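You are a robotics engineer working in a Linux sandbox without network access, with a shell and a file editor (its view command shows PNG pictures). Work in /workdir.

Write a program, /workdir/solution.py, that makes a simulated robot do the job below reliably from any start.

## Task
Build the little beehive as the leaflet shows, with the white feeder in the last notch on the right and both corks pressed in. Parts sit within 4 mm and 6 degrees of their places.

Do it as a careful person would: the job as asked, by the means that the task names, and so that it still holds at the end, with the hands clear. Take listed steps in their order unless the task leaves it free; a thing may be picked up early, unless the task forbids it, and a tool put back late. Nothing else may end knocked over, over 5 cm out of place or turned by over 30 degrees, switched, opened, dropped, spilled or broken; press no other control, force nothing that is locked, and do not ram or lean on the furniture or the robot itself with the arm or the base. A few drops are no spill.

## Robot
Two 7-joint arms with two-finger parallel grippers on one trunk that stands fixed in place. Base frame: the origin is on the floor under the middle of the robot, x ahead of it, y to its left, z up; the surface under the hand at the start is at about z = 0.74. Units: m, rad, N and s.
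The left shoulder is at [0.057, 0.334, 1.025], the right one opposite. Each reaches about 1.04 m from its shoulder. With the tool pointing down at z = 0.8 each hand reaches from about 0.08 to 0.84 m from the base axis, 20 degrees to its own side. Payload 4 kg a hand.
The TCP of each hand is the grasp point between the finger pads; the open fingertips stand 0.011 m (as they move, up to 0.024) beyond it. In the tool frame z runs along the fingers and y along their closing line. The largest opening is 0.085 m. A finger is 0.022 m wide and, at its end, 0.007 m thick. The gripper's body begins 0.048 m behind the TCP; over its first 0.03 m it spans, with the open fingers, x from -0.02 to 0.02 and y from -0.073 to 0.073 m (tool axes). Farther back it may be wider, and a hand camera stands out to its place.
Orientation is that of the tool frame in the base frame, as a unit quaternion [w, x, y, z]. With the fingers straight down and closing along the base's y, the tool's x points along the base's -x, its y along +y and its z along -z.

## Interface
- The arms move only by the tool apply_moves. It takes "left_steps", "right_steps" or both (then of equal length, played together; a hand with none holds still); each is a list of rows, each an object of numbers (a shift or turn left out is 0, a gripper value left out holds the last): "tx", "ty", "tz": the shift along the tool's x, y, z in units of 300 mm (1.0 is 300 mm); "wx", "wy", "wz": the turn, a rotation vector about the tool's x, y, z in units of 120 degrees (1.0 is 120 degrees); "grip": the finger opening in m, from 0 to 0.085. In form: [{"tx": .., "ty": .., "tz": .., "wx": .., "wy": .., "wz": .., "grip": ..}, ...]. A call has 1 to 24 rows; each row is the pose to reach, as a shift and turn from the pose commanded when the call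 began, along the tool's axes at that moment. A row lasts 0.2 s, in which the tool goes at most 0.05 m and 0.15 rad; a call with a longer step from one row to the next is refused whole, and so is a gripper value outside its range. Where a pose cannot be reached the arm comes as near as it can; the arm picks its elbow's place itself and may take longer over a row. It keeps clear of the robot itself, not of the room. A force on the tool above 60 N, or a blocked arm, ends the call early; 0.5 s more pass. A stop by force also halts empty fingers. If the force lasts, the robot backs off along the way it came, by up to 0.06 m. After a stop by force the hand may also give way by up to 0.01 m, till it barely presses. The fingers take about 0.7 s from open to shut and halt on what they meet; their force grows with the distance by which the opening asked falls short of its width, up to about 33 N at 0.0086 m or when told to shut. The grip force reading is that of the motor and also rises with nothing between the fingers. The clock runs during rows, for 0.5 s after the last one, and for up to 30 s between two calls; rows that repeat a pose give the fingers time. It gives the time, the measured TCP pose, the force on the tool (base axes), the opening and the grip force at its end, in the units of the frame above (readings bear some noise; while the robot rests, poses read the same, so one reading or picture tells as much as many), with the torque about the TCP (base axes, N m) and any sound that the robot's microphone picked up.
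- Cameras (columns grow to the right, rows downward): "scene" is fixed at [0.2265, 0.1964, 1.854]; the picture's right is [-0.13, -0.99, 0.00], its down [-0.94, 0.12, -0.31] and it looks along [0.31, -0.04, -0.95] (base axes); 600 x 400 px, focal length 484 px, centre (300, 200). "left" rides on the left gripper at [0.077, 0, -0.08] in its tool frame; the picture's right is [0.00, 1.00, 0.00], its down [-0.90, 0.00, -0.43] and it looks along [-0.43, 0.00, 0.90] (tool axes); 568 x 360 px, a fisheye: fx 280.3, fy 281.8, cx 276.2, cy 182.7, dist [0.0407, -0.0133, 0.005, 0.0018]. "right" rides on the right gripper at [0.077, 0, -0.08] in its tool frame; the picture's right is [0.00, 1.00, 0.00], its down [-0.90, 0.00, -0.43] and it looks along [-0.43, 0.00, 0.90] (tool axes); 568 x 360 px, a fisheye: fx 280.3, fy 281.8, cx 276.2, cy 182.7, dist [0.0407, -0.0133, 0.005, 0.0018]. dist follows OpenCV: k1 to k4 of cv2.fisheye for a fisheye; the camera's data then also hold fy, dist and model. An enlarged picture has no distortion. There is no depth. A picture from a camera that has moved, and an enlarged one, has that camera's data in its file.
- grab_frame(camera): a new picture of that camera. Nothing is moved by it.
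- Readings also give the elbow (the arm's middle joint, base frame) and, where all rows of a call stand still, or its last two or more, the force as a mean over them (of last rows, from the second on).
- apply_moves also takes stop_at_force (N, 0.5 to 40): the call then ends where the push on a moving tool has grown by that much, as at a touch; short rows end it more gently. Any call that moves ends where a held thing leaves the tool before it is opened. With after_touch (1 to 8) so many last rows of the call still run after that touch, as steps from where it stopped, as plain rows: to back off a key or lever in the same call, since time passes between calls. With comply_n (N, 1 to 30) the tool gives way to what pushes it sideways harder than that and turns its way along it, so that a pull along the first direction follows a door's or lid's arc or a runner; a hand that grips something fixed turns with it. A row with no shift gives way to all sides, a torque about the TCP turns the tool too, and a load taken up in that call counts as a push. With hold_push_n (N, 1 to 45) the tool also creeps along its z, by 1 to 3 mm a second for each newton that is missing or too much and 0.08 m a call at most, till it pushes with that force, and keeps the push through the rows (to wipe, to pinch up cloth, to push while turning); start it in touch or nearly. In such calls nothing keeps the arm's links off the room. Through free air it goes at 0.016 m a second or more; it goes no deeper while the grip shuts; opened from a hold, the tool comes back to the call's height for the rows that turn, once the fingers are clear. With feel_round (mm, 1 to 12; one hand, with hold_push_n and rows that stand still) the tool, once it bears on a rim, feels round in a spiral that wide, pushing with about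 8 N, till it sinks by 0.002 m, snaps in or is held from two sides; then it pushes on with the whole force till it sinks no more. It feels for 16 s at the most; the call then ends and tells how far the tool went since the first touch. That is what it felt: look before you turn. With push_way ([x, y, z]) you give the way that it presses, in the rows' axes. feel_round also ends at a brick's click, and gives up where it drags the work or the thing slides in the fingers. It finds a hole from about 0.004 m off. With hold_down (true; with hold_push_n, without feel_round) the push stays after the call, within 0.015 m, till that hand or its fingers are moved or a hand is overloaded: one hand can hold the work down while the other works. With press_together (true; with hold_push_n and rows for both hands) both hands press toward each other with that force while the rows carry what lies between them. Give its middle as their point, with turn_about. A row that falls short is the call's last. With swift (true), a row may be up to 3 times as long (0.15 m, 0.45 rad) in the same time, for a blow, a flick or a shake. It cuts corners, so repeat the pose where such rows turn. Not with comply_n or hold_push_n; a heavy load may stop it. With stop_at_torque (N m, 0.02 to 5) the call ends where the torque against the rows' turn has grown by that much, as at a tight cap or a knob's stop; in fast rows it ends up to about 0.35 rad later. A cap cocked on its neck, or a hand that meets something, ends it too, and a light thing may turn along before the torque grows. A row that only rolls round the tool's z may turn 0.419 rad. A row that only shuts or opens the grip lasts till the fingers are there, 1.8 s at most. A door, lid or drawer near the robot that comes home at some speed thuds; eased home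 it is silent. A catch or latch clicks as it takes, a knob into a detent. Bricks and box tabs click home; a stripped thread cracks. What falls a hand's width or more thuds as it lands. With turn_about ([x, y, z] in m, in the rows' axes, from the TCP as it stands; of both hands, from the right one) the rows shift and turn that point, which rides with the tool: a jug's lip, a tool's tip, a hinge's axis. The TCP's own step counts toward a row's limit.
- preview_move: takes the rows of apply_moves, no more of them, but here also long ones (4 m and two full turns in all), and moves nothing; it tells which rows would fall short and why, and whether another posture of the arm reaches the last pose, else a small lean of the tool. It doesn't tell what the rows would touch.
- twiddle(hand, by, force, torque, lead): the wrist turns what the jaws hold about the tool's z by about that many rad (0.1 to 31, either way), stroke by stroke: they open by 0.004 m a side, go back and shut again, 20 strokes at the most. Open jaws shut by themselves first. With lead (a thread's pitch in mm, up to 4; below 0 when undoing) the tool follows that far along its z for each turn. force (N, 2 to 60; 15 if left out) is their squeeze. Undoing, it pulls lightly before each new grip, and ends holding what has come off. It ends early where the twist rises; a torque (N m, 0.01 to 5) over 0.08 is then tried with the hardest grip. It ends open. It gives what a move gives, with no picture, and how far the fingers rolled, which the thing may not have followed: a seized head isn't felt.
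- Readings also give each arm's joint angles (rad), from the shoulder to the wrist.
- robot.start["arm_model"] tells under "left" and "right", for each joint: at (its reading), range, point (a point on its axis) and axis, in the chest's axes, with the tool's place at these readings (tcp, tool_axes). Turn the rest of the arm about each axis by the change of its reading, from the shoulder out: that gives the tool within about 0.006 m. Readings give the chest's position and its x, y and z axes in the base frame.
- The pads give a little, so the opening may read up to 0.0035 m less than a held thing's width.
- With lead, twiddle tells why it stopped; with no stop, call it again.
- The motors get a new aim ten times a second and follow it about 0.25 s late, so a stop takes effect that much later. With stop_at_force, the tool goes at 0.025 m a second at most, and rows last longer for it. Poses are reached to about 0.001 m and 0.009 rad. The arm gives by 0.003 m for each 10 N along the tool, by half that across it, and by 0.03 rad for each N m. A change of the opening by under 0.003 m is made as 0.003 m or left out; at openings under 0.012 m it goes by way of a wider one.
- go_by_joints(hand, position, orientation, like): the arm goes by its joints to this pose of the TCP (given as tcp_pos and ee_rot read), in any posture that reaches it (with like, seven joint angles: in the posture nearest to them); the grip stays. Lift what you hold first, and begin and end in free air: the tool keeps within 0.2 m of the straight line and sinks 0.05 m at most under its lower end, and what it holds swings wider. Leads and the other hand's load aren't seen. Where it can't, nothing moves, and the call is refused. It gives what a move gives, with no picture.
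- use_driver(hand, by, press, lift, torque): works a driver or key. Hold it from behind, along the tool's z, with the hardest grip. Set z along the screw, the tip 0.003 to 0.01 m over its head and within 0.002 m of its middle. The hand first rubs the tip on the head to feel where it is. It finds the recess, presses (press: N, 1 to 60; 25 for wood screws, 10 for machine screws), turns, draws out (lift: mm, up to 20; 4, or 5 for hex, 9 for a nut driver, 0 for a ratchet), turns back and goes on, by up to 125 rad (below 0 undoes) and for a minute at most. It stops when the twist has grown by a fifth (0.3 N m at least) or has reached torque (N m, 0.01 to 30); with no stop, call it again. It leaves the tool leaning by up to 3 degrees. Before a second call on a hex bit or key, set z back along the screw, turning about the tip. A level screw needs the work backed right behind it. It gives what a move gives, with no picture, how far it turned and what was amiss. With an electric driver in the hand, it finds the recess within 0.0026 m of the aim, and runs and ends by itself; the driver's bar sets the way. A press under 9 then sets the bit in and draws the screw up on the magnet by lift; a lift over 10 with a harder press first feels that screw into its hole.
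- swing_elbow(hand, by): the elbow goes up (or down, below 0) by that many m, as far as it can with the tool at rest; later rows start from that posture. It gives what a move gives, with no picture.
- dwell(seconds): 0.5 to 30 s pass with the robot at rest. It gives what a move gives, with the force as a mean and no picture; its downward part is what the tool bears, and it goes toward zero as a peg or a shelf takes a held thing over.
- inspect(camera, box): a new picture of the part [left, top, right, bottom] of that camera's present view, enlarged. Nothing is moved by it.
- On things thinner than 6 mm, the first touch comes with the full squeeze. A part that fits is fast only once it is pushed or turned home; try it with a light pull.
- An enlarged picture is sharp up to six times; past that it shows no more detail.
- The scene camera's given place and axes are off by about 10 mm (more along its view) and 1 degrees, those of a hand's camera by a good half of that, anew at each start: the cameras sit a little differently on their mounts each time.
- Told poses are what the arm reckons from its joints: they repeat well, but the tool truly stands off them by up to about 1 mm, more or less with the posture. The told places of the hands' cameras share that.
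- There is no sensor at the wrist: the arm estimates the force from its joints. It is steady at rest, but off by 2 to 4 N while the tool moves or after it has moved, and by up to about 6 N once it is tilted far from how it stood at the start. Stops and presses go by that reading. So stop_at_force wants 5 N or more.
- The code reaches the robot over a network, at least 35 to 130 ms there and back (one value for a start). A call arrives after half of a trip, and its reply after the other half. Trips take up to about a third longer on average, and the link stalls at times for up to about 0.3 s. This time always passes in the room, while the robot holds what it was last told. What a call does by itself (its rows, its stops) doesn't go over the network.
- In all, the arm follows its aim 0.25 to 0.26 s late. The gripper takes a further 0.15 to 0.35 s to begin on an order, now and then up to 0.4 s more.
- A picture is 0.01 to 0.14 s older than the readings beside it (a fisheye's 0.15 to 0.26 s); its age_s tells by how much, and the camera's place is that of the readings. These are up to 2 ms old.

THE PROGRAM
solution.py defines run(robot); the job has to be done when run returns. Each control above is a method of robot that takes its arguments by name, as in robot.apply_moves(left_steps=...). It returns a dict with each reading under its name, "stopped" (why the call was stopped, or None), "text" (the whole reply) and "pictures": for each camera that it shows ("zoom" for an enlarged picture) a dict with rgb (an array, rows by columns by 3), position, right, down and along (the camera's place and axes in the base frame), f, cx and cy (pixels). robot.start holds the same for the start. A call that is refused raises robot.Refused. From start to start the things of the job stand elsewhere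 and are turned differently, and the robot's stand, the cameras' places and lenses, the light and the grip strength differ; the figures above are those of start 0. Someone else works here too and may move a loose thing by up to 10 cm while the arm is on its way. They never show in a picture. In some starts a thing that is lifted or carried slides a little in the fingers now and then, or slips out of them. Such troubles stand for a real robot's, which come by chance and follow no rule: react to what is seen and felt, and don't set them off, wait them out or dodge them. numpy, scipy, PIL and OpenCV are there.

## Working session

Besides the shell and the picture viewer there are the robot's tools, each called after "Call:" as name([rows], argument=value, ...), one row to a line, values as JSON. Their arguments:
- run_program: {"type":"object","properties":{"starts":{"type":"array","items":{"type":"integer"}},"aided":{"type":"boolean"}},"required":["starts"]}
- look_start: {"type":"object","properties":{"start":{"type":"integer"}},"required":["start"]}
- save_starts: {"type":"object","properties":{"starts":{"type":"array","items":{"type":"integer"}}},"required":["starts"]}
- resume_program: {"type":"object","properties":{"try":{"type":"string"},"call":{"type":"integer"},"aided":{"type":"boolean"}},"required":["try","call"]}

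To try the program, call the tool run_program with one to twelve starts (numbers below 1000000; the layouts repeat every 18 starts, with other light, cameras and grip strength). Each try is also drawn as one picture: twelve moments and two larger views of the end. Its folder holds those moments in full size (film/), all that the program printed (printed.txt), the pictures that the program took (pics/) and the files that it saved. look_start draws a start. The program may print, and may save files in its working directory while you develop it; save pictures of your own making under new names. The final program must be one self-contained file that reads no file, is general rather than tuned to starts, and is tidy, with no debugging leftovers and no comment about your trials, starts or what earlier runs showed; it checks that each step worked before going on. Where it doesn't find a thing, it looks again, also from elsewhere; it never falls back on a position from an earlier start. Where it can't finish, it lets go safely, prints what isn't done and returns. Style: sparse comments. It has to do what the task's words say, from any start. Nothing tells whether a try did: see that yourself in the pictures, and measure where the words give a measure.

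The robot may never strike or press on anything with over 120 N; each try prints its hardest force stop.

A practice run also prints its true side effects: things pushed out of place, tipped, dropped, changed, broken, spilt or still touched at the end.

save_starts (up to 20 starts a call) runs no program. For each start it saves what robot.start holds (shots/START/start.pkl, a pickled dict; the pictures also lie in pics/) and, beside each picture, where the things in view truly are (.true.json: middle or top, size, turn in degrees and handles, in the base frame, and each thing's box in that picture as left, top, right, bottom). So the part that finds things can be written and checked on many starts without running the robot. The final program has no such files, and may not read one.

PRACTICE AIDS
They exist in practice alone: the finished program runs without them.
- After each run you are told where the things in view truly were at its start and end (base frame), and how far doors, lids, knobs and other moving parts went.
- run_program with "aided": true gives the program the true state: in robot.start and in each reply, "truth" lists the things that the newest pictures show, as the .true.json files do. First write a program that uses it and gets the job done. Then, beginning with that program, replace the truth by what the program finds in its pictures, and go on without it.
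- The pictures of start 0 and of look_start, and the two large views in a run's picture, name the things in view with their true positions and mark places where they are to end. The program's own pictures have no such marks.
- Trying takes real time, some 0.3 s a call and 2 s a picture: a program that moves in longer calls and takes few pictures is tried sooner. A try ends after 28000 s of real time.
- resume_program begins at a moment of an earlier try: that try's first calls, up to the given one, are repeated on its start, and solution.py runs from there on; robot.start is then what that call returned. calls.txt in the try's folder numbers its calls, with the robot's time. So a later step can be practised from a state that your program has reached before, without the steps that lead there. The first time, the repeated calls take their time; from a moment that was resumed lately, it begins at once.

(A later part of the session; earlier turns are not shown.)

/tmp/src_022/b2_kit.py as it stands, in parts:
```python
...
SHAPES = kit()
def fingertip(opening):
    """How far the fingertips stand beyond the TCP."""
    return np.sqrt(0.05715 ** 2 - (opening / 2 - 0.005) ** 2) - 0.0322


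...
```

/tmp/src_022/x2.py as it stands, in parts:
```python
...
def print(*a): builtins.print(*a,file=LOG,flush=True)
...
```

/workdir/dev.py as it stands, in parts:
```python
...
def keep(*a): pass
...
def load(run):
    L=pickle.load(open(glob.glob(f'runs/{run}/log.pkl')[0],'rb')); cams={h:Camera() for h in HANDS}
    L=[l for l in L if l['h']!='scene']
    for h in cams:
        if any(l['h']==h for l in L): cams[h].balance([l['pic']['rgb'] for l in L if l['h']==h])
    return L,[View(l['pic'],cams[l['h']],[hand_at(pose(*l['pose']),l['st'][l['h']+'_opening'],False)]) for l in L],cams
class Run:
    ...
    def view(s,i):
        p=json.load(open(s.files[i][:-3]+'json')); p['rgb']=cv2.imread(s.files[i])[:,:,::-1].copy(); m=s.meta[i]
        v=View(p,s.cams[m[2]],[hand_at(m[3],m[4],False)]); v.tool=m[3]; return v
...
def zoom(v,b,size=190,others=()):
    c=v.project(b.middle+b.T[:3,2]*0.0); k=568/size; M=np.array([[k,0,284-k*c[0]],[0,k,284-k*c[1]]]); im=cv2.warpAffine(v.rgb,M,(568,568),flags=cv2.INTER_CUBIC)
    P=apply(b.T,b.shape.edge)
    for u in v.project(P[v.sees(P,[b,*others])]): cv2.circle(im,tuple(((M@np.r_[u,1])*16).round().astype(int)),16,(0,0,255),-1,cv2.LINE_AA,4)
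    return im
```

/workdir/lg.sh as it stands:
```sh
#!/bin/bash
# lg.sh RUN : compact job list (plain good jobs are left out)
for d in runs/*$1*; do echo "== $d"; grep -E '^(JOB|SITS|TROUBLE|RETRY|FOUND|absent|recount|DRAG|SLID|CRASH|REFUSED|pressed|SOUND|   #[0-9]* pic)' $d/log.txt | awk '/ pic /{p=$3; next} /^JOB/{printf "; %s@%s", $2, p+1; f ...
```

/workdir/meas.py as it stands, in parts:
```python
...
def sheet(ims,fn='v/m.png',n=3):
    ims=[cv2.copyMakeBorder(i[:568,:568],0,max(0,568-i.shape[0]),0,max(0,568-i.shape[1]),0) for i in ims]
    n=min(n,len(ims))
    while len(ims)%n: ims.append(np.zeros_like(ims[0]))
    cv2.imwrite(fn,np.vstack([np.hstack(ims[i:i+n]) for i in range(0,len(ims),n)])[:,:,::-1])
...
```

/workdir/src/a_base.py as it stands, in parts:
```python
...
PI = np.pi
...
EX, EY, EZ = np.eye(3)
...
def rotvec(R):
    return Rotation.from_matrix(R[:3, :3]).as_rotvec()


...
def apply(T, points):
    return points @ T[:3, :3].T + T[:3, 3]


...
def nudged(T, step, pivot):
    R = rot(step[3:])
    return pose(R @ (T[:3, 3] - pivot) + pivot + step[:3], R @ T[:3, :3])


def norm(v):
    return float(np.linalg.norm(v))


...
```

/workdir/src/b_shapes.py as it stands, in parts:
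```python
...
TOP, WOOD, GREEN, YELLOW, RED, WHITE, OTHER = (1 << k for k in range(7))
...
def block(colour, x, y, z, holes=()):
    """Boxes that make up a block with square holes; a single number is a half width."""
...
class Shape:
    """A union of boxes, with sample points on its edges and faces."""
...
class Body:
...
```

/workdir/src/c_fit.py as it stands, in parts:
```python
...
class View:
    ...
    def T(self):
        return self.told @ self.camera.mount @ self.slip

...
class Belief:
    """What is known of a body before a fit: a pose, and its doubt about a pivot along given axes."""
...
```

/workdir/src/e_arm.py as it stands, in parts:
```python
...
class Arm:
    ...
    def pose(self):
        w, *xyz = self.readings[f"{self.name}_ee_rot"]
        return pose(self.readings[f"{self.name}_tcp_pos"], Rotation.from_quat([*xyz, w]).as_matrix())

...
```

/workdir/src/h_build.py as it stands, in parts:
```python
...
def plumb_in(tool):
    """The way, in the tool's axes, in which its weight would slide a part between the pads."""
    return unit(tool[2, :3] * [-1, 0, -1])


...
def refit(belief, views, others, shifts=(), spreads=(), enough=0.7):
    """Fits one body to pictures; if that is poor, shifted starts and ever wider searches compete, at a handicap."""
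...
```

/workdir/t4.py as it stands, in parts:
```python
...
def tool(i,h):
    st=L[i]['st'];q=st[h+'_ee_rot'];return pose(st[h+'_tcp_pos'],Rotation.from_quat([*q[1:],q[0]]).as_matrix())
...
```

```bash
cd /workdir && ./lg.sh 022_start10 | grep -o "cork@[0-9]*" ; ./lg.sh 023_start27 | grep -o "cork@[0-9]*"; cat > zz.py <<'E'
# zz.py kind RUN:pic ...
exec(open('dev.py').read())
ims=[]; R={}
for arg in sys.argv[2:]:
    n,a=arg.split(':'); r=R[n]=R.get(n) or Run(n)
    i=int(a.rstrip('rf')); v=r.view(i); sc=[k for k in r.K if k[1]=='scene' and k[0]<=i]
    B=[Body(k,T) for k,T in sc[-1][2]]
    if a[-1]=='f': im=v.rgb.copy()
    else:
        b=min((x for x in B if x.kind==sys.argv[1]),key=lambda x:norm(x.middle-v.tool[:3,3]))
        im=zoom(v,b if a[-1]!='r' else Body('x',pose(b.middle),Shape(block(OTHER,.1,.1,.1))),int(os.environ.get('S',190)),[x for x in B if x is not b])
    cv2.putText(im,arg,(5,25),0,0.8,(255,255,0),2); ims.append(im)
sheet(ims)
im=cv2.imread('v/m.png'); cv2.imwrite('v/m.png',cv2.resize(im,None,fx=.75,fy=.75,interpolation=cv2.INTER_AREA))
E
N=$(./lg.sh 022_start10 | grep -o "cork@[0-9]*" | tail -1 | cut -d@ -f2); timeout 200 python3 zz.py cork 022_start10:$N 022_start10:$((N+2)) 023_start27:313 023_start27:315 023_start27:315f 023_start27:286f
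```

```text
cork@218
cork@225
cork@282
cork@313
```

View /workdir/v/m.png

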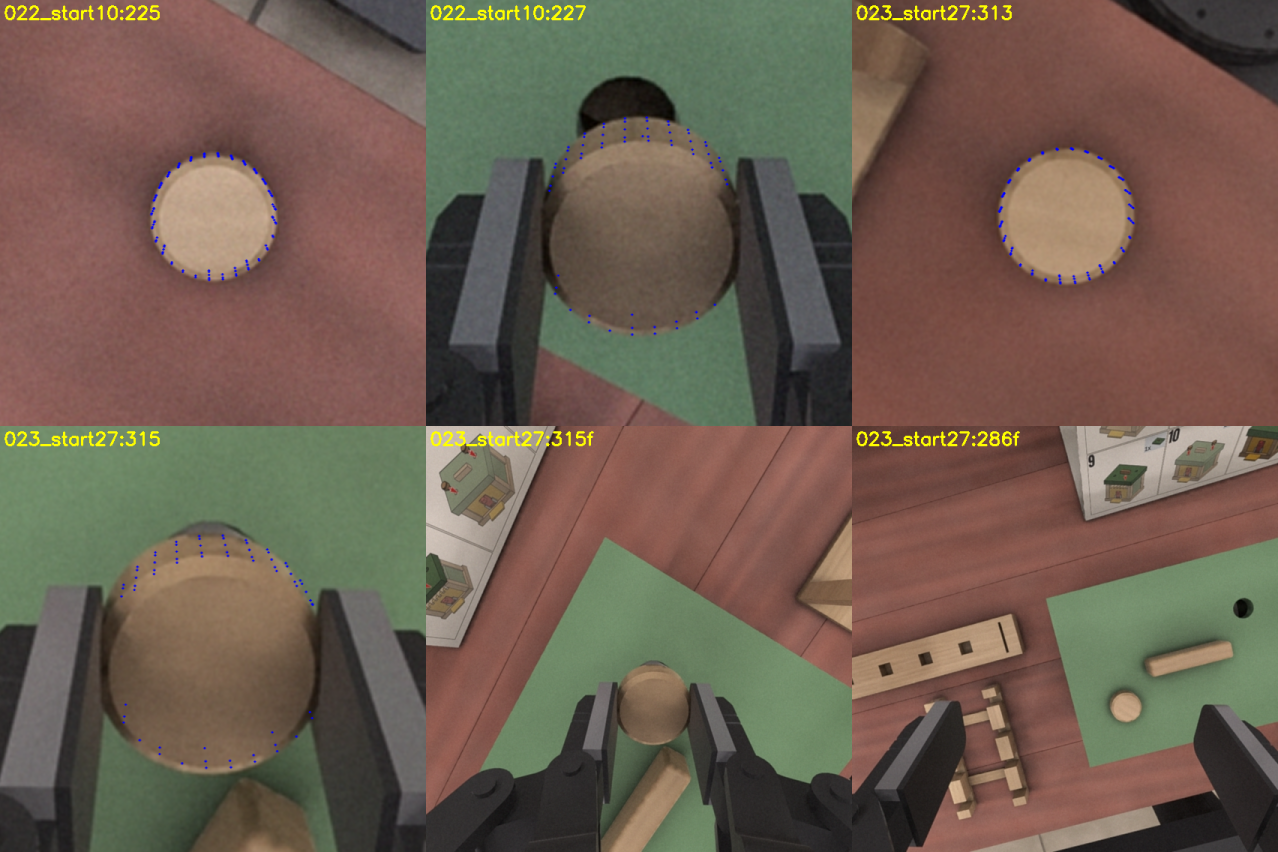

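```bash
cd /workdir && cat src/b_shapes.py; sed -n 1,300p src/c_fit.py
```

```text
# ---------------------------------------------------------------- shapes (millimetres)

TOP, WOOD, GREEN, YELLOW, RED, WHITE, OTHER = (1 << k for k in range(7))
ANY = WOOD | GREEN | YELLOW | RED | WHITE | OTHER


def block(colour, x, y, z, holes=()):
    """Boxes that make up a block with square holes; a single number is a half width."""
    def span(*ranges):
        return np.array([(-r, r) if np.isscalar(r) else sorted(r) for r in ranges], float).T
    pieces = [span(x, y, z)]
    for hole in holes:
        h, kept = span(*hole), []
        for b in pieces:
            if np.any(h[0] >= b[1]) or np.any(h[1] <= b[0]):
                kept.append(b)
                continue
            for axis, side in itertools.product((2, 0, 1), (0, 1)):
                if b[0, axis] < h[side, axis] < b[1, axis]:
                    kept.append(b.copy())
                    kept[-1][1 - side, axis] = b[side, axis] = h[side, axis]
        pieces = kept
    return [(b[0] * MM, b[1] * MM, colour) for b in pieces]


def around(c, r):
    return c - r, c + r


class Shape:
    """A union of boxes, with sample points on its edges and faces."""

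    def __init__(self, boxes, rings=(), pitch=3.0, drums=()):
        self.lo, self.hi, self.colours = (np.array(a) for a in zip(*boxes))
        picks = np.array(list(itertools.product((False, True), repeat=3)))
        self.bound(np.where(picks, self.hi[:, None], self.lo[:, None]))
        if pitch:
            self.sample_edges(rings, pitch * MM, drums)
            self.sample_faces(2 * pitch * MM)
            self.skin = np.vstack([self.edge[::3], thin(self.face, 250)])
            self.slack = np.zeros(len(self.skin))

    def bound(self, corners):
        lo, hi = corners.min((0, 1)), corners.max((0, 1))
        self.corners, self.middle, self.half, self.radius = corners, (lo + hi) / 2, (hi - lo) / 2, norm(hi - lo) / 2

    @cached_property
    def outward(self):
        """Which face points have nothing of the shape in front of them."""
        return ~np.any([self.inside(self.face + far * self.normal) for far in np.arange(0.002, 0.05, 0.0035)], axis=0)

    def inside(self, p):
        p = p[..., None, :]
        return ((p > self.lo) & (p < self.hi)).all(-1).any(-1)

    def sample_edges(self, rings, pitch, drums):
        """A point on a drum has a bulge, its normal, and is an edge only where the sight line grazes it."""
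        points, ways, self.ribs = [], [], []
        for a in () if drums else range(3):
            b, c = (a + 1) % 3, (a + 2) % 3
            cuts = np.unique(np.r_[self.lo[:, a], self.hi[:, a]].round(6))
            lines = {(u, v) for lo, hi in zip(self.lo.round(6), self.hi.round(6))
                     for u in (lo[b], hi[b]) for v in (lo[c], hi[c])}
            for u, v in sorted(lines):
                probe = np.zeros((4, len(cuts) - 1, 3))
                probe[..., a] = (cuts[1:] + cuts[:-1]) / 2
                probe[..., b] = u + 1e-5 * np.array([[1], [1], [-1], [-1]])
                probe[..., c] = v + 1e-5 * np.array([[1], [-1], [1], [-1]])
                change = np.diff(np.r_[0, self.inside(probe).sum(0) == 1, 0].astype(int))
                for start, end in zip(cuts[change > 0], cuts[change < 0]):
                    n = max(1, round((end - start) / pitch))
                    p = np.zeros((n, 3))
                    p[:, a], p[:, b], p[:, c] = start + (np.arange(n) + 0.5) * (end - start) / n, u, v
                    points.append(p)
                    ways.append(np.tile(np.eye(3)[a], (n, 1)))
                    ends = np.roll([(start, u, v), (end, u, v)], a, axis=1)
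                    self.ribs += [(end - start, along_line(*pair)) for pair in (ends, ends[::-1])]
        radial = np.array([rot(EZ * PI * k / 14)[0] for k in range(28)])
        for *centre, r in rings:
            points.append((centre + r * radial) * MM)
            ways.append(np.cross(EZ, radial))
        bulges = [np.zeros_like(p) for p in points] + [radial] * len(drums)
        points += [(z * EZ + r * radial) * MM for z, r in drums]
        ways += [0 * radial + EZ] * len(drums)
        self.edge, self.way, self.bulge = np.vstack(points), np.vstack(ways), np.vstack(bulges)

    def sample_faces(self, pitch):
        points, normals, colours = [], [], []
        for (lo, hi, colour), a, side in itertools.product(zip(self.lo, self.hi, self.colours), range(3), (-1, 1)):
            counts = np.maximum(1, np.round((hi - lo) / pitch)).astype(int)
            ticks = [l + (np.arange(n) + 0.5001) * (h - l) / n for l, h, n in zip(lo, hi, counts)]
            ticks[a] = [hi[a] if side > 0 else lo[a]]
            normal = side * np.eye(3)[a]
            p = np.stack(np.meshgrid(*ticks), -1).reshape(-1, 3)
            p = p[~self.inside(p + 1e-5 * normal)]
            points.append(p)
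            normals.append(np.tile(normal, (len(p), 1)))
            colours += [colour] * len(p)
        self.face, self.normal, self.tint = np.vstack(points), np.vstack(normals), np.array(colours)

    def hides(self, eye, points, grow=0.0):
        """Which sight lines from the eye to the points pass through the shape."""
        ray = points - eye
        step = 1 / np.where(np.abs(ray) < 1e-9, 1e-9, ray)
        last = 1 - 0.0008 / np.linalg.norm(ray, axis=1)

        def crossed(lo, hi, rows):
            a, b = (lo - grow - eye) * step[rows, None], (hi + grow - eye) * step[rows, None]
            enter, leave = np.minimum(a, b).max(2), np.maximum(a, b).min(2)
            return ((enter < leave - 1e-6) & (enter < last[rows, None]) & (leave > 0)).any(1)
        hit = crossed(self.middle - self.half, self.middle + self.half, slice(None))
        hit[hit] = crossed(self.lo, self.hi, hit.copy())
        return hit

    def distance(self, points):
        d = np.maximum(self.lo - points[:, None], points[:, None] - self.hi)
        return (np.linalg.norm(np.maximum(d, 0), axis=2) + np.minimum(d.max(2), 0)).min(1)


class Group(Shape):
    """Bodies that move as one, in the frame of the first."""

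    def __init__(self, bodies):
        self.members = [b.put(inv(bodies[0].T) @ b.T) for b in bodies]
        corners, self.edge, self.face = (np.concatenate([apply(m.T, getattr(m.shape, name)) for m in self.members])
                                         for name in ("corners", "edge", "face"))
        self.way, self.bulge, self.normal = (np.concatenate([getattr(m.shape, name) @ m.T[:3, :3].T for m in self.members])
                                             for name in ("way", "bulge", "normal"))
        self.tint = np.concatenate([m.shape.tint for m in self.members])
        self.bound(corners)

    def inside(self, p):
        return np.any([m.shape.inside(apply(inv(m.T), p)) for m in self.members], axis=0)

    def hides(self, eye, points, grow=0.0):
        hit = np.zeros(len(points), bool)
        for m in self.members[::-1]:
            hit[~hit] = m.shape.hides(apply(inv(m.T), eye), apply(inv(m.T), points[~hit]), grow)
        return hit


class Body:
    def __init__(self, kind, T, shape=None):
        self.kind, self.T, self.shape = kind, T, shape or SHAPES[kind]
        self.quality = 0.0

    @property
    def middle(self):
        return apply(self.T, self.shape.middle)

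    @property
    def bottom(self):
        return apply(self.T, self.shape.corners)[..., 2].min()

    def put(self, T):
        return Body(self.kind, T, self.shape)


def joined(bodies):
    return Body(bodies[0].kind, bodies[0].T, Group(bodies) if len(bodies) > 1 else bodies[0].shape)


def carry(bodies, T):
    """Moves the first body to a pose, and the others with it."""
    change = T @ inv(bodies[0].T)
    for body in bodies:
        body.T = change @ body.T


# ---------------------------------------------------------------- pictures

TABLE_HUE = np.array([0.35, 0.10])
HUES = ((TOP, 0.35, 0.10), (TOP, 0.29, 0.07), (WOOD, 0.2, 0.23), (WOOD, 0.11, 0.16), (GREEN, -0.17, 0.28),
        (YELLOW, 0.2, 0.62), (YELLOW, 0.05, 0.5), (RED, 0.62, 0.05), (WHITE, 0, 0), (OTHER, -0.3, -0.03))


def hue_of(rgb):
    logs = np.log(rgb + 6.0)
    return logs[..., :2] - logs[..., 1:]


def hue_table():
    hues = np.array(HUES)
    grid = np.stack(np.meshgrid(*[np.arange(256) / 100 - 0.8] * 2, indexing="ij"), -1)
    return hues[np.linalg.norm(grid[..., None, :] - hues[:, 1:], axis=-1).argmin(-1), 0].astype(np.uint8)


HUE_TABLE = hue_table()


def pick(image, uv, how=cv2.INTER_LINEAR):
    return cv2.remap(image, np.asarray(uv, np.float32), None, how, borderMode=cv2.BORDER_REPLICATE)


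class Camera:
    """What is learnt of a camera: its true pose in its told one, and its colour cast."""

    def __init__(self):
        self.mount, self.cast = np.eye(4), np.zeros(2)

    def balance(self, images):
        pixels = np.vstack([cv2.blur(image, (5, 5))[::5, ::5].reshape(-1, 3) for image in images])
        hues, centre = hue_of(pixels[pixels.max(1) > 60].astype(float)), TABLE_HUE + [0.03, 0]
        for radius in (0.16, 0.13, 0.1, 0.08, 0.06):
            near = np.linalg.norm(hues - centre, axis=1) < radius
            if near.any():
                centre = np.median(hues[near], axis=0)
        self.cast = centre - TABLE_HUE


class View:
    """A pinhole picture; blinds are the robot's own parts that may stand in it."""

    def __init__(self, picture, camera, blinds=()):
        self.rgb = picture["rgb"]
        self.f, self.centre = picture["f"], np.array([picture["cx"], picture["cy"]]) - 0.5
        u, _, vt = np.linalg.svd(np.array([picture["right"], picture["down"], picture["along"]]).T)
        self.told = pose(picture["position"], u @ vt)
        self.camera, self.blinds, self.slip = camera, list(blinds), np.eye(4)
        self.size = np.array(self.rgb.shape[1::-1])

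    @property
    def T(self):
        return self.told @ self.camera.mount @ self.slip

    @cached_property
    def smooth(self):
        return cv2.GaussianBlur(self.rgb.astype(np.float32), (0, 0), 0.7)

    @cached_property
    def labels(self):
        soft = cv2.GaussianBlur(self.smooth, (0, 0), 0.9)
        index = np.clip((hue_of(soft) - self.camera.cast + 0.805) * 100, 0, 255).astype(np.uint8)
        labels = HUE_TABLE[index[..., 0], index[..., 1]]
        labels[soft.max(2) < 22] = OTHER
        labels[(soft[..., 1] > 243) & (soft[..., 2] > 215)] = WOOD | WHITE
        return labels

    @cached_property
    def grain(self):
        """Edge strength and direction as a double-angle vector, sharp and blurred."""
        gx, gy = (cv2.Sobel(self.smooth, cv2.CV_32F, *d, scale=0.125) for d in ((1, 0), (0, 1)))
        field = np.dstack([(gx * gx - gy * gy).sum(2), 2 * (gx * gy).sum(2)])
        field /= np.linalg.norm(field, axis=2, keepdims=True) + 90
        return field, cv2.GaussianBlur(field, (0, 0), 2.5)

    def project(self, points):
        c = apply(inv(self.T), points)
        return c[..., :2] / np.maximum(c[..., 2:], 1e-3) * self.f + self.centre

    def within(self, uv, border=3):
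        return ((uv > border) & (uv < self.size - 1 - border)).all(-1)

    def scale(self, point):
        return self.f / max(0.05, apply(inv(self.T), point)[2])

    def sees(self, points, bodies):
        eye = self.T[:3, 3]
        seen = self.within(self.project(points))
        if not seen.any():
            return seen
        middle = points.mean(0)
        spread = np.linalg.norm(points - middle, axis=1).max()
        for grow, group in ((-2e-5, bodies), (0.002, self.blinds)):
            for body in group:
                if seen.any() and segment_distance(body.middle, eye, middle) < body.shape.radius + spread:
                    back = inv(body.T)
                    seen[seen] = ~body.shape.hides(apply(back, eye), apply(back, points[seen]), grow)
        return seen

    def cover(self, body):
        mask = np.zeros(self.rgb.shape[:2], np.uint8)
        corners = apply(body.T, body.shape.corners)
        ahead = (apply(inv(self.T), corners)[..., 2] > 0.01).all(1)
        for box in self.project(corners[ahead]):
            cv2.fillConvexPoly(mask, cv2.convexHull(box.round().astype(np.int32)), 255)
        return cv2.dilate(mask, np.ones((5, 5), np.uint8))

    def unexplained(self, bodies):
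        """The labels, with 0 where the bodies or the robot account for them."""
        taken = np.zeros_like(self.labels)
        for body in bodies:
            taken |= self.cover(body) & np.uint8(np.bitwise_or.reduce(body.shape.tint) | OTHER)
        for blind in self.blinds:
            taken |= self.cover(blind)
        return self.labels * (self.labels & taken == 0)

    def tinted(self, points, tints):
        return pick(self.labels, self.project(points), cv2.INTER_NEAREST) & tints > 0

    def edges_of(self, body, others):
        """The body's edge points that this picture should show clear of other edges."""
        points, ways = apply(body.T, body.shape.edge), body.shape.way @ body.T[:3, :3].T
        grazed = np.abs((unit(self.T[:3, 3] - points) @ body.T[:3, :3] * body.shape.bulge).sum(1)) < 0.113
        rows = np.flatnonzero(grazed)[self.sees(points[grazed], [body, *others])]
        if len(rows) < 3:
            return rows[:0]
        points, ways = points[rows], ways[rows]
        uv = self.project(points)
        tangent = self.project(points + MM * ways) - uv
        length = np.linalg.norm(tangent, axis=1)
        tangent = unit(tangent)
        i, j = cKDTree(uv).query_pairs(max(4.0, 2.5 * np.median(length)), output_type="ndarray").T
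        d = uv[j] - uv[i]
        close = np.abs(d[:, 0] * tangent[i, 1] - d[:, 1] * tangent[i, 0]) < 3
        close &= np.abs((tangent[i] * tangent[j]).sum(1)) > 0.9
        close &= np.linalg.norm(np.cross(points[j] - points[i], ways[i]), axis=1) > 1.4 * MM
        depth = np.linalg.norm(points - self.T[:3, 3], axis=1)
        i, j = i[close], j[close]
        blurred = length * depth / self.f < 0.2 * MM
        blurred[np.where(depth[i] - points[i, 2] > depth[j] - points[j, 2], i, j)] = True
        return rows[~blurred]

    def faces_of(self, body, others):
        points = apply(body.T, body.shape.face)
        facing = (unit(self.T[:3, 3] - points) * (body.shape.normal @ body.T[:3, :3].T)).sum(1)
        rows = thin(np.flatnonzero(facing > 0.35), 120)
        return rows[self.sees(points[rows], [body, *others])] if len(rows) else rows

    def find_edges(self, points, ways, reach):
        """For each edge point: the picture's normal, and the offset and strength of the likeliest edge along it."""
        uv = self.project(points)
        tangent = self.project(points + MM * ways) - uv
        length = np.linalg.norm(tangent, axis=1, keepdims=True)
        normal = unit(tangent)[:, ::-1] * [-1, 1]
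        tangent = unit(tangent) * np.clip(length, 0.7, 3)
        steps = np.arange(-np.ceil(reach) - 2, np.ceil(reach) + 2.5)
        grid = uv[:, None] + steps[:, None] * normal[:, None]
        profile = sum(pick(self.smooth, grid + k * tangent[:, None], cv2.INTER_CUBIC) for k in (-0.8, 0, 0.8)) / 3
        slope = np.linalg.norm(profile[:, 2:] - profile[:, :-2], axis=2) / 2
        before, here, after = slope[:, :-2], slope[:, 1:-1], slope[:, 2:]
        merit = ((here >= before) & (here > after) & (here > 3)) * np.sqrt(np.minimum(here, 30))
        merit = merit * np.exp(-(steps[2:-2] / reach) ** 2)
        best = np.arange(len(uv)), merit.argmax(1)
        bend = np.minimum(before[best] - 2 * here[best] + after[best], -1e-6)
        offset = steps[2:-2][best[1]] + np.clip((before[best] - after[best]) / (2 * bend), -0.5, 0.5)
        return normal, offset, here[best] * (merit[best] > 0)

    @cached_property
    def lines(self):
        found = [cv2.createLineSegmentDetector().detect(np.ascontiguousarray(self.rgb[..., c]))[0] for c in (0, 1)]
        ends = np.concatenate([[[[0, 0, 20, 0]]], *(f for f in found if f is not None)]).reshape(-1, 2, 2)
        return ends[np.linalg.norm(ends[:, 1] - ends[:, 0], axis=1) > 12]

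    def stray_lines(self, bodies, tints):
        """Sight lines to the ends of the straight edges that border on these colours and belong to none of the bodies."""
        drawn = [np.zeros((1, 4))]
        for body in bodies:
            points = apply(body.T, body.shape.edge)
            rows = self.sees(points, bodies)
            uv, ahead = self.project(points[rows]), self.project(points[rows] + MM * body.shape.way[rows] @ body.T[:3, :3].T)
            drawn += [np.c_[uv, 12 * s * unit(ahead - uv)] for s in (1, -1)]
        a, b = self.lines[:, 0], self.lines[:, 1]
        along, way = np.linspace(a, b, 9)[1:-1], unit(b - a)
        sides = [along + s * way[:, ::-1] * [-1, 1] for s in (3, -3)]
        stray = (cKDTree(np.vstack(drawn)).query(np.dstack([along, 0 * along + 12 * way]))[0] < 3).mean(0) < 0.6
        stray &= np.linalg.norm((pick(self.smooth, sides[0]) - pick(self.smooth, sides[1])).mean(0), axis=1) > 18
        stray &= np.any([(pick(self.labels, uv, cv2.INTER_NEAREST) & tints > 0).mean(0) > 0.5 for uv in sides], axis=0)
        ends = self.lines[stray]
        return unit(np.dstack([(ends - self.centre) / self.f, np.ones(ends.shape[:2])]) @ self.T[:3, :3].T)

    def agreement(self, points, ways, blurred):
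        uv = self.project(points)
        t = unit(self.project(points + MM * ways) - uv)
        g = pick(self.grain[blurred], uv)
        return g[..., 0] * (t[..., 1] ** 2 - t[..., 0] ** 2) - g[..., 1] * 2 * t[..., 0] * t[..., 1]


# ---------------------------------------------------------------- fitting shapes to pictures

def best_views(body, views, others, count):
    points = apply(body.T, thin(body.shape.face, 30))
    shares = np.array([v.sees(points, others).mean() for v in views])
    merit = shares * np.sqrt([v.scale(body.middle) for v in views])
    rays = unit(np.array([v.T[:3, 3] for v in views]) - body.middle)
    chosen = []
    while len(chosen) < count and (merit * (shares > 0.25)).max() > 0:
        k = (merit * (shares > 0.25)).argmax()
        chosen.append(views[k])
        merit *= np.minimum(1, np.linalg.norm(rays - rays[k], axis=1) / 0.35 + 0.3)
        merit[k] = 0
    return chosen


def evidence(body, views, others):
    """How well the pictures bear out each of the body's edge points, from 0 to 1; less where its colours are wrong."""
    edges, colours = [], []
    for view in views:
        rows = view.edges_of(body, others)
        if len(rows):
            points, ways = apply(body.T, body.shape.edge[rows]), body.shape.way[rows] @ body.T[:3, :3].T
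            reach = max(2, 1.5 * MM * view.scale(body.middle))
            _, offset, strength = view.find_edges(points, ways, reach)
            aligned = np.clip(view.agreement(points[None], ways[None], False)[0] * 4, 0, 1)
            edges.append(aligned * (strength > 0) * np.exp(-(1.5 * offset / reach) ** 2))
        rows = view.faces_of(body, others)
        if len(rows):
            colours.append(view.tinted(apply(body.T, body.shape.face[None, rows]), body.shape.tint[rows])[0])
    if not edges or not colours:
        return np.zeros(0)
    return np.concatenate(edges) * min(1, np.concatenate(colours).mean() / 0.8)


def quality(body, views, others=()):
    marks = evidence(body, views, others)
    return marks.sum() / (len(marks) + 8)


def polish(body, views, others, spread, axes=np.eye(3), pivot=None, rounds=5, first=200):
    """Random search for the pose whose edges and colours agree best; spread is its range about the given axes."""
    rng = np.random.default_rng(0)
    pivot = body.middle if pivot is None else pivot
    shape, start = body.shape, body.T
    shown = [(v, thin(v.edges_of(body, others), 90), thin(v.faces_of(body, others), 40)) for v in views]
    shown = [(v, e, f) for v, e, f in shown if len(e) and len(f)]
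    if not shown:
        return
    spread = np.array(spread, float)
    elite = np.zeros((1, 6))
    for k in range(rounds):
        count = 160 if k else first
        fresh = elite[rng.integers(len(elite), size=count)] + rng.normal(size=(count, 6)) * spread * 0.5 ** k
        steps = np.vstack([elite, fresh])
        turns = Rotation.from_rotvec(steps[:, 3:] @ axes.T).as_matrix().transpose(0, 2, 1)
        shifts = (pivot + steps[:, :3] @ axes.T)[:, None]
        score = 0
        for view, e, f in shown:
            points = (apply(start, shape.edge[e]) - pivot) @ turns + shifts
            ways = shape.way[e] @ start[:3, :3].T @ turns
            tints = view.tinted((apply(start, shape.face[f]) - pivot) @ turns + shifts, shape.tint[f])
            score = score + len(e) * (view.agreement(points, ways, k < rounds - 2).mean(1) + 0.6 * tints.mean(1))
        elite = steps[np.argsort(-score)[:8]]
    body.T = nudged(start, np.r_[axes @ elite[0, :3], axes @ elite[0, 3:]], pivot)


class Belief:
    """What is known of a body before a fit: a pose, and its doubt about a pivot along given axes."""

    def __init__(self, body, doubt, axes=np.eye(3), pivot=None, T=None):
        self.body, self.doubt, self.axes = body, np.array(doubt, float), axes
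        self.T = body.T if T is None else T
        self.pivot = apply(self.T, body.shape.middle) if pivot is None else pivot

    def rows(self):
        D = self.T @ inv(self.body.T)
        weigh = np.kron(np.eye(2), self.axes.T) / self.doubt[:, None]
        return weigh, weigh @ np.r_[apply(D, self.pivot) - self.pivot, rotvec(D)]


def fit(beliefs, views, others=(), reaches=(3, 2, 1.2, 0.8, 0.8), loose=None):
    """Draws the bodies' edges onto the pictures' edges; loose gives the doubt of pictures that may move as well."""
    loose = loose or {}
    column = {id(x): 6 * k for k, x in enumerate([*beliefs, *loose])}
    bodies = [b.body for b in beliefs]
    others = [b for b in others if b not in bodies]
    size, shown = 6 * len(column), []
    for k, reach in enumerate(reaches):
        if k in (0, len(reaches) // 2):
            shown = [(b, v, v.edges_of(b.body, [x for x in bodies if x is not b.body] + others))
                     for b in beliefs for v in views]
        H, g = np.zeros((size, size)), np.zeros(size)

        def add(keys, J, r):
            index = np.concatenate([column[id(key)] + np.arange(6) for key in keys])
            H[np.ix_(index, index)] += J.T @ J
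            g[index] += J.T @ r
        for belief, view, rows in shown:
            if len(rows) < 3:
                continue
```

```bash
cd /workdir && sed -n 1506,1560p runs/023_start27/log.txt | grep -E "spot|held|host|down|grip" | cut -c1-150 | head -14; grep -h "^spot cork" runs/02[23]_*/log.txt | awk '{gsub(/[][]/," "); if ($7*$7+$8*$8>4) print}'
```

```text
spot cork 0.79 [ 0.4 -0.4  0.2] [ 0.1 -0.   0. ]
   #1072 2270s/2714 l grip 0.054 [321.6 -47.2 864.9] F [-1.9 -0.6 -0.8] o 0.0543
spot cork 0.75 [-0.   0.1  0.1] [-0. -0. -0.]
   #1078 2279s/2722 l grip 0.000 [301.9 -59.1 778.7] F [ 0.7  1.2 -0.2] o 0.0297
   host 0.76 [-0.4  1.   0.4] [ 0.  -0.3 -0. ]
   held 0.54 [ 0.2 -0.1 -3.2] [ 0. -0.  0.] off [ 1.1 -1.1 34.1] [-0.1  0.2 -0.1]
   host 0.46 [-0.2 -0.2  0. ] [0. 0. 0.]
   held 0.57 [ 0.1 -0.1 -0.2] [-0.  0. -0.] off [ 0.  -0.8 16.5] [-0.1  0.3 -0.1]
   host 0.74 [ 0.2 -0.1  0.4] [ 0. -0.  0.]
   held 0.58 [0.2 0.3 0.6] [ 0. -0.  0.] off [ 0.1  0.3 11. ] [ 0.2  0.3 -0.1]
   down 6.223109835828189
   down 6.2539706542245055
   host 0.81 [-0.  -0.1 -0.5] [-0.  0. -0.]
   held 0.5 [-0.1 -0.2 -0.1] [ 0.2  0.1 -0. ] off [-0.3  0.4 38.6] [ 0.2 -0.2  0.1]
spot cork 0.76  -1.1 -2.2  1.8   -8.1  3.6  0.3 
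spot cork 0.73  -3.7 -1.  -0.4   -3.3  9.5  0.3 
spot cork 0.72  -3.   1.3 -0.7    3.5 10.8 -0.7 
spot cork 0.58   2.5 -0.6 -4.4   -1.4 -7.7 -0.  
spot cork 0.86   0.9 -0.8 25.7     -0.  -179.1   -0.1 
spot cork 0.8   0.4  0.8 26.6     0.1 176.5  -3.1 
spot cork 0.77  -0.5 -3.  -4.9   -9.   5.   0.4 
spot cork 0.8   0.7  2.9 -0.7    8.4 -5.   0.4 
```

```bash
cd /workdir && sed -n 300,335p src/c_fit.py; cat > t52.py <<'E'
# in-hand cork fits with model variants
from dev import *
import dev
def disc(r, z): return [box for a in (0.3, PI / 4, PI / 2 - 0.3) for box in block(WOOD, r * np.cos(a), r * np.sin(a), z)]
def cork(rings): return Shape(disc(8.6, (0, 2)) + disc(9.6, (2, 9.3)) + disc(14.8, (9.3, 20)) + disc(12.7, (20, 21.8)), pitch=2,rings=rings,drums=[(4, 9.8), (7, 10), (11, 15), (14.7, 15), (18.4, 15)])
cases=[]
if os.path.exists('v/corks.pkl'): cases=pickle.load(open('v/corks.pkl','rb'))
else:
  for d in sorted(glob.glob('runs/02[23]_*'))+sorted(glob.glob('runs/01[89]_*')):
    if not os.path.exists(d+'/keep.pkl'): continue
    r=Run(d[5:]); last=-9
    for k in r.K:
        if k[1]=='held' and k[2]=='cork':
            if k[0]>last+1:
                sc=lambda i:[x for x in r.K if x[1]=='scene' and x[0]<=i][-1][2]
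                vs=[r.view(i) for i in(k[0]-2,k[0]-1,k[0],k[0]+1)]
                cases.append((d[5:],k[0],vs,sc(k[0]-1),sc(k[0]),k[3],k[4]))
            last=k[0]
  pickle.dump(cases,open('v/corks.pkl','wb'))
if __name__=='__main__':
  M=[SHAPES['cork'],cork([(0,0,0,8.8),(0,0,9.4,15),(0,0,20.2,15),(0,0,22,13)])]
  for n,i,vs,s0,s1,held,taken in cases:
    v=vs[2]; tool=v.tool; B=[Body(k,T) for k,T in s1]; c=min((b for b in B if b.kind=='cork'),key=lambda b:norm(b.middle-tool[:3,3])); O=[b for b in B if b is not c]
    out=[]
    for m,tilt in((M[0],.004),(M[1],.004),(M[1],.1)):
        b=Body('cork',tool@taken,m); pl=plumb_in(tool); axes=tool[:3,:3]@np.c_[np.cross(EY,pl),EY,pl]
        refit(Belief(b,(.0005,.0005,.0015,.005,tilt,.005),axes,apply(tool,(fingertip(.03)-.008)*EZ)),[v],O)
        out.append(f"{b.quality:.2f} {axes.T@(b.T[:3,3]-(tool@taken)[:3,3])*1000} {np.degrees(axes.T@rotvec(b.T@inv(tool@taken)))[1]:5.1f}".ljust(34))
    print(n[:3],n[9:],i,*out)
E
timeout 580 python3 t52.py
```

```text
                continue
            body, C = belief.body, view.T
            points = apply(body.T, body.shape.edge[rows])
            c = apply(inv(C), points)
            pixels = max(1.8, reach * MM * view.f / np.median(c[:, 2]))
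            normal, offset, strength = view.find_edges(points, body.shape.way[rows] @ body.T[:3, :3].T, pixels)
            weight = np.minimum(strength / 15, 1) / np.sqrt(1 + (offset / (0.3 * pixels)) ** 2) / (0.8 * pixels)
            local = np.c_[normal, -(normal * c[:, :2]).sum(1) / c[:, 2]] * (weight * view.f / c[:, 2])[:, None]
            world = local @ C[:3, :3].T
            J = np.c_[world, np.cross(points - belief.pivot, world)]
            if view in loose:
                add((belief, view), np.c_[J, -local, -np.cross(c, local)], weight * offset)
            else:
                add((belief,), J, weight * offset)
        for belief in beliefs:
            add((belief,), *belief.rows())
        for view, doubt in loose.items():
            weigh = np.diag(1 / np.repeat(doubt, 3))
            add((view,), weigh, -weigh @ np.r_[view.slip[:3, 3], rotvec(view.slip)])
        step = np.linalg.solve(H, g).reshape(-1, 6)
        for belief, d in zip(beliefs, step):
            belief.body.T = nudged(belief.body.T, d, belief.pivot)
        for view, d in zip(loose, step[len(beliefs):]):
            view.slip = view.slip @ pose(d[:3], rot(d[3:]))


class Wireframe:
    """The straight edges in space that three pictures agree on, known bodies left aside."""

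    def __init__(self, views, known, tints):
        self.views = views
        sights, wires = [(v.T[:3, 3], v.stray_lines(known, tints)) for v in views], [np.zeros((0, 2, 3))]
        for eye, rays in sights:
            heights = [self.heights(eye, rays, *other) for other in sights if 0.05 < norm(other[0] - eye) < 0.4]
            for k, ends in enumerate(rays):
                options = [z[k][np.isfinite(z[k]).all(1)] for z in heights]
022 10 220 0.70 [-0.23  0.38 -0.55]   0.0     0.68 [-0.26  0.45 -0.68]   0.0     0.69 [-0.03  0.45 -0.75]   0.6    
022 10 227 0.73 [-0.17  0.25 -0.4 ]   0.0     0.71 [-0.16  0.35 -0.63]   0.0     0.71 [ 0.11  0.35 -0.74]   0.7    
022 15 210 0.76 [-0.25  0.38 -0.64]   0.0     0.72 [-0.22  0.43 -0.88]   0.0     0.72 [-0.05  0.43 -0.95]   0.4    
022 15 219 0.67 [ 0.16 -0.23  0.39]   0.0     0.67 [ 0.19 -0.24  0.27]   0.0     0.68 [ 0.36 -0.26  0.24]   0.4    
022 16 235 0.72 [ 0.07 -0.18 -0.16]   0.0     0.76 [ 0.06 -0.18 -0.21]   0.0     0.77 [ 0.2  -0.18 -0.23]   0.3    
022 16 242 0.72 [-0.07 -0.06 -0.46]   0.0     0.73 [-0.1  -0.12 -0.56]   0.0     0.74 [ 0.16 -0.11 -0.63]   0.7    
022 17 209 0.74 [ 0.12  0.42 -0.42]  -0.0     0.73 [ 0.15  0.46 -0.71]   0.0     0.73 [ 0.25  0.47 -0.75]   0.2    
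022 17 216 0.54 [ 0.01 -0.43 -0.89]   0.0     0.64 [ 0.08 -0.57 -1.13]   0.0     0.66 [ 0.31 -0.6  -1.13]   0.7    
022 2 221 0.73 [ 0.21 -0.33  0.21]   0.0     0.76 [ 0.23 -0.38 -0.02]   0.0     0.76 [ 0.41 -0.39 -0.09]   0.5    
022 2 228 0.70 [ 0.19 -0.25 -0.02]  -0.0     0.71 [ 0.18 -0.3  -0.06]   0.0     0.71 [ 0.15 -0.3  -0.1 ]  -0.1    
022 5 223 0.76 [ 0.07 -0.25 -0.03]   0.0     0.65 [ 0.11 -0.28 -0.23]   0.0     0.64 [ 0.18 -0.29 -0.25]   0.2    
022 5 230 0.76 [-0.22  0.33 -0.85]   0.0     0.77 [-0.2   0.37 -1.05]   0.0     0.77 [-0.05  0.37 -1.11]   0.4    
022 7 200 0.66 [-0.12  0.39 -0.03]   0.0     0.74 [-0.18  0.53  0.04]   0.0     0.75 [ 0.06  0.53 -0.08]   0.7    
022 7 207 0.66 [ 0.13  0.21 -0.37]   0.0     0.67 [ 0.21  0.24 -0.55]   0.0     0.66 [ 0.39  0.24 -0.48]   0.6    
022 8 24 0.69 [-0.16 -0.22 -1.  ]   0.0     0.69 [-0.14 -0.3  -1.22]  -0.0     0.70 [-0.26 -0.31 -1.22]  -0.3    
022 8 289 0.65 [0.14 0.27 0.37]   0.0        0.70 [0.14 0.31 0.24]   0.0        0.70 [0.43 0.31 0.2 ]   0.6       
022 8 298 0.52 [0.25 0.01 0.63]   0.0        0.49 [0.23 0.22 0.25]   0.0        0.69 [ 1.96  0.35 -0.44]   6.1    
023 21 250 0.67 [ 0.04  0.11 -0.58]   0.0     0.70 [ 0.03  0.1  -0.63]   0.0     0.70 [ 0.23  0.1  -0.68]   0.5    
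023 27 315 0.54 [ 0.03 -0.08  0.  ]  -0.0     0.47 [ 0.   -0.18 -0.17]  -0.0     0.47 [-0.37 -0.19 -0.16]  -0.9    
023 30 331 0.46 [ 0.2  -0.06 -0.03]   0.0     0.44 [ 0.09 -0.01 -0.88]   0.0     0.54 [ 1.37  0.03 -1.44]   4.1    
023 30 340 0.37 [-0.02  0.07  0.13]  -0.0     0.38 [-0.02  0.04  0.07]  -0.0     0.36 [-0.35  0.07  0.14]  -0.9    
023 31 227 0.59 [-0.08  0.23 -1.64]   0.0     0.65 [ 0.02  0.31 -1.9 ]   0.0     0.66 [ 0.17  0.31 -1.9 ]   0.4    
018 0 221 0.73 [-0.14  0.3  -0.82]  -0.0     0.74 [-0.13  0.36 -1.04]   0.0     0.74 [-0.09  0.36 -1.05]   0.1    
018 0 228 0.64 [ 0.08 -0.03  0.2 ]  -0.0     0.69 [ 0.07 -0.02  0.16]   0.0     0.69 [ 0.09 -0.02  0.15]   0.1    
018 10 216 0.65 [-0.27  0.3  -0.51]   0.0     0.69 [-0.37  0.55 -0.52]   0.0     0.70 [-0.13  0.56 -0.61]   0.7    
018 10 245 0.38 [ 0.01  0.01 -0.2 ]  -0.0     0.28 [-0.01  0.04 -0.34]  -0.0     0.28 [-0.12  0.05 -0.3 ]  -0.1    
018 11 211 0.67 [ 0.28 -0.18  0.49]  -0.0     0.73 [ 0.33 -0.28  0.36]   0.0     0.73 [ 0.36 -0.28  0.34]   0.1    
018 11 221 0.57 [ 0.12  0.31 -0.06]   0.0     0.66 [ 0.18  0.46 -0.22]   0.0     0.67 [ 0.33  0.47 -0.21]   0.4    
018 12 231 0.53 [-0.01 -0.44 -0.65]  -0.0     0.60 [ 0.04 -0.62 -0.89]   0.0     0.61 [ 0.09 -0.62 -0.91]   0.1    
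018 12 240 0.58 [ 0.04  0.31 -0.02]   0.0     0.62 [ 0.1   0.55 -0.23]   0.0     0.61 [ 0.24  0.57 -0.22]   0.3    
018 13 226 0.68 [0.41 0.22 0.76]   0.0        0.69 [0.47 0.34 0.54]   0.0        0.69 [0.7  0.33 0.5 ]   0.5       
018 13 236 0.59 [ 0.04 -0.36  0.2 ]  -0.0     0.60 [ 0.04 -0.51  0.14]  -0.0     0.59 [-0.03 -0.5   0.17]  -0.2    
018 6 24 0.65 [-0.13  0.38 -0.58]   0.0     0.71 [-0.13  0.56 -0.85]  -0.0     0.71 [-0.25  0.55 -0.84]  -0.3    
018 6 287 0.67 [-0.26  0.35 -0.41]  -0.0     0.71 [-0.39  0.57 -0.41]   0.0     0.72 [-0.13  0.59 -0.53]   0.7    
018 6 294 0.36 [0.02 0.32 0.64]   0.0        0.50 [ 0.04  0.55 -0.14]  -0.0     0.49 [ 0.1   0.54 -0.13]   0.2    
```

```bash
cd /workdir && cat > t53.py <<'E'
from t52 import *
m=cork([(0,0,0,8.8),(0,0,9.4,15),(0,0,20,15),(0,0,21.9,13)]); ims=[]
for n,i,vs,s0,s1,held,taken in cases:
    v=vs[2]; tool=v.tool; B=[Body(k,T) for k,T in s1]; c=min((b for b in B if b.kind=='cork'),key=lambda b:norm(b.middle-tool[:3,3])); O=[b for b in B if b is not c]
    pl=plumb_in(tool); axes=tool[:3,:3]@np.c_[np.cross(EY,pl),EY,pl]; piv=apply(tool,(fingertip(.03)-.008)*EZ); out=[]
    for t in(0,.12,-.12,.24,-.24,.4,-.4):
      for d in (0,.003):
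        b=Body('cork',nudged(tool@taken,np.r_[d*axes[:,2],t*axes[:,1]],piv),m)
        refit(Belief(b,(.0007,.0005,.0015,.005,.1,.005),axes,piv),[v],O)
        out.append((b.quality,f"{b.quality:.2f} {axes.T@(b.middle-apply(tool@taken,m.middle))*1000} {np.degrees(axes.T@rotvec(b.T@inv(tool@taken)))[1]:5.1f}".ljust(34),b))
    o=sorted(out,key=lambda x:-x[0])
    if out[0][0]<.66 or o[0][0]>out[0][0]+.03:
        print(n[:3],n[9:],i,out[0][1],'|',*[x[1] for x in o[:3]])
        if out[0][0]<.56: ims.append(zoom(v,o[0][2],130))
sheet(ims[:6]); im=cv2.imread('v/m.png'); cv2.imwrite('v/m.png',cv2.resize(im,None,fx=.75,fy=.75,interpolation=cv2.INTER_AREA))
E
timeout 580 python3 t53.py
```

```text
022 17 216 0.65 [ 0.26 -0.6  -1.19]   0.9     | 0.68 [ 0.35 -0.67 -1.17]   1.5     0.65 [ 0.26 -0.6  -1.19]   0.9     0.37 [-2.15  0.07 -0.24] -11.4    
022 5 223 0.64 [ 0.19 -0.29 -0.42]   0.4     | 0.64 [ 0.19 -0.29 -0.42]   0.4     0.64 [-0.05 -0.28 -0.26]  -0.7     0.63 [ 0.3  -0.28 -0.48]   1.0    
022 7 207 0.63 [ 0.45  0.24 -0.63]   1.0     | 0.63 [ 0.45  0.24 -0.63]   1.0     0.62 [ 0.49  0.24 -0.59]   1.4     0.61 [ 0.49  0.23 -0.47]   1.9    
023 27 315 0.46 [-0.16 -0.17 -0.17]  -0.6     | 0.46 [-0.16 -0.17 -0.17]  -0.6     0.45 [-1.34 -0.34 -0.11]  -5.7     0.44 [ 1.41 -0.32 -0.26]   5.5    
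023 30 331 0.52 [ 0.45  0.02 -1.38]   3.5     | 0.71 [ 1.36  0.17 -2.11]   9.7     0.59 [ 1.79  0.27 -1.72]  12.1     0.52 [ 0.45  0.02 -1.38]   3.5    
023 30 340 0.37 [-0.16  0.05  0.06]  -0.8     | 0.37 [-0.16  0.05  0.06]  -0.8     0.37 [-0.89 -0.1   2.25]  -2.4     0.36 [ 0.18 -0.04 -0.07]   1.0    
023 31 227 0.62 [ 0.04  0.26 -1.81]   0.5     | 0.65 [ 0.31  0.32 -2.  ]   1.4     0.62 [ 0.04  0.26 -1.81]   0.5     0.35 [-1.47  0.11 -0.83]  -7.7    
018 10 245 0.29 [-0.17  0.03 -0.33]  -0.2     | 0.29 [-0.17  0.03 -0.33]  -0.2     0.26 [-5.91  0.02  2.  ]  -7.1     0.26 [-5.17  0.12 -0.95]  -6.3    
018 12 231 0.58 [ 0.1  -0.56 -0.96]   0.1     | 0.62 [ 0.37 -0.65 -0.99]   1.5     0.58 [ 0.1  -0.56 -0.96]   0.1     0.48 [-0.65 -0.4  -0.6 ]  -2.7    
018 12 240 0.61 [ 0.33  0.54 -0.39]   0.6     | 0.64 [ 0.38  0.64 -0.33]   1.2     0.61 [ 0.33  0.54 -0.39]   0.6     0.54 [ 0.58  0.52 -0.07]   3.1    
018 13 236 0.59 [ 0.12 -0.5   0.02]  -0.0     | 0.61 [ 0.24 -0.51 -0.1 ]   0.7     0.59 [ 0.12 -0.5   0.02]  -0.0     0.56 [ 0.03 -0.42  0.07]  -0.7    
018 6 24 0.71 [-0.29  0.56 -0.82]  -0.3     | 0.74 [-0.01  0.55 -0.73]   1.0     0.72 [-0.42  0.4  -0.7 ]  -1.1     0.71 [-0.29  0.56 -0.82]  -0.3    
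018 6 294 0.51 [-0.01  0.57 -0.3 ]  -0.3     | 0.51 [-0.01  0.57 -0.3 ]  -0.3     0.47 [-0.45  0.51 -0.01]  -2.6     0.42 [-0.49  0.36  2.66]  -0.4    
```

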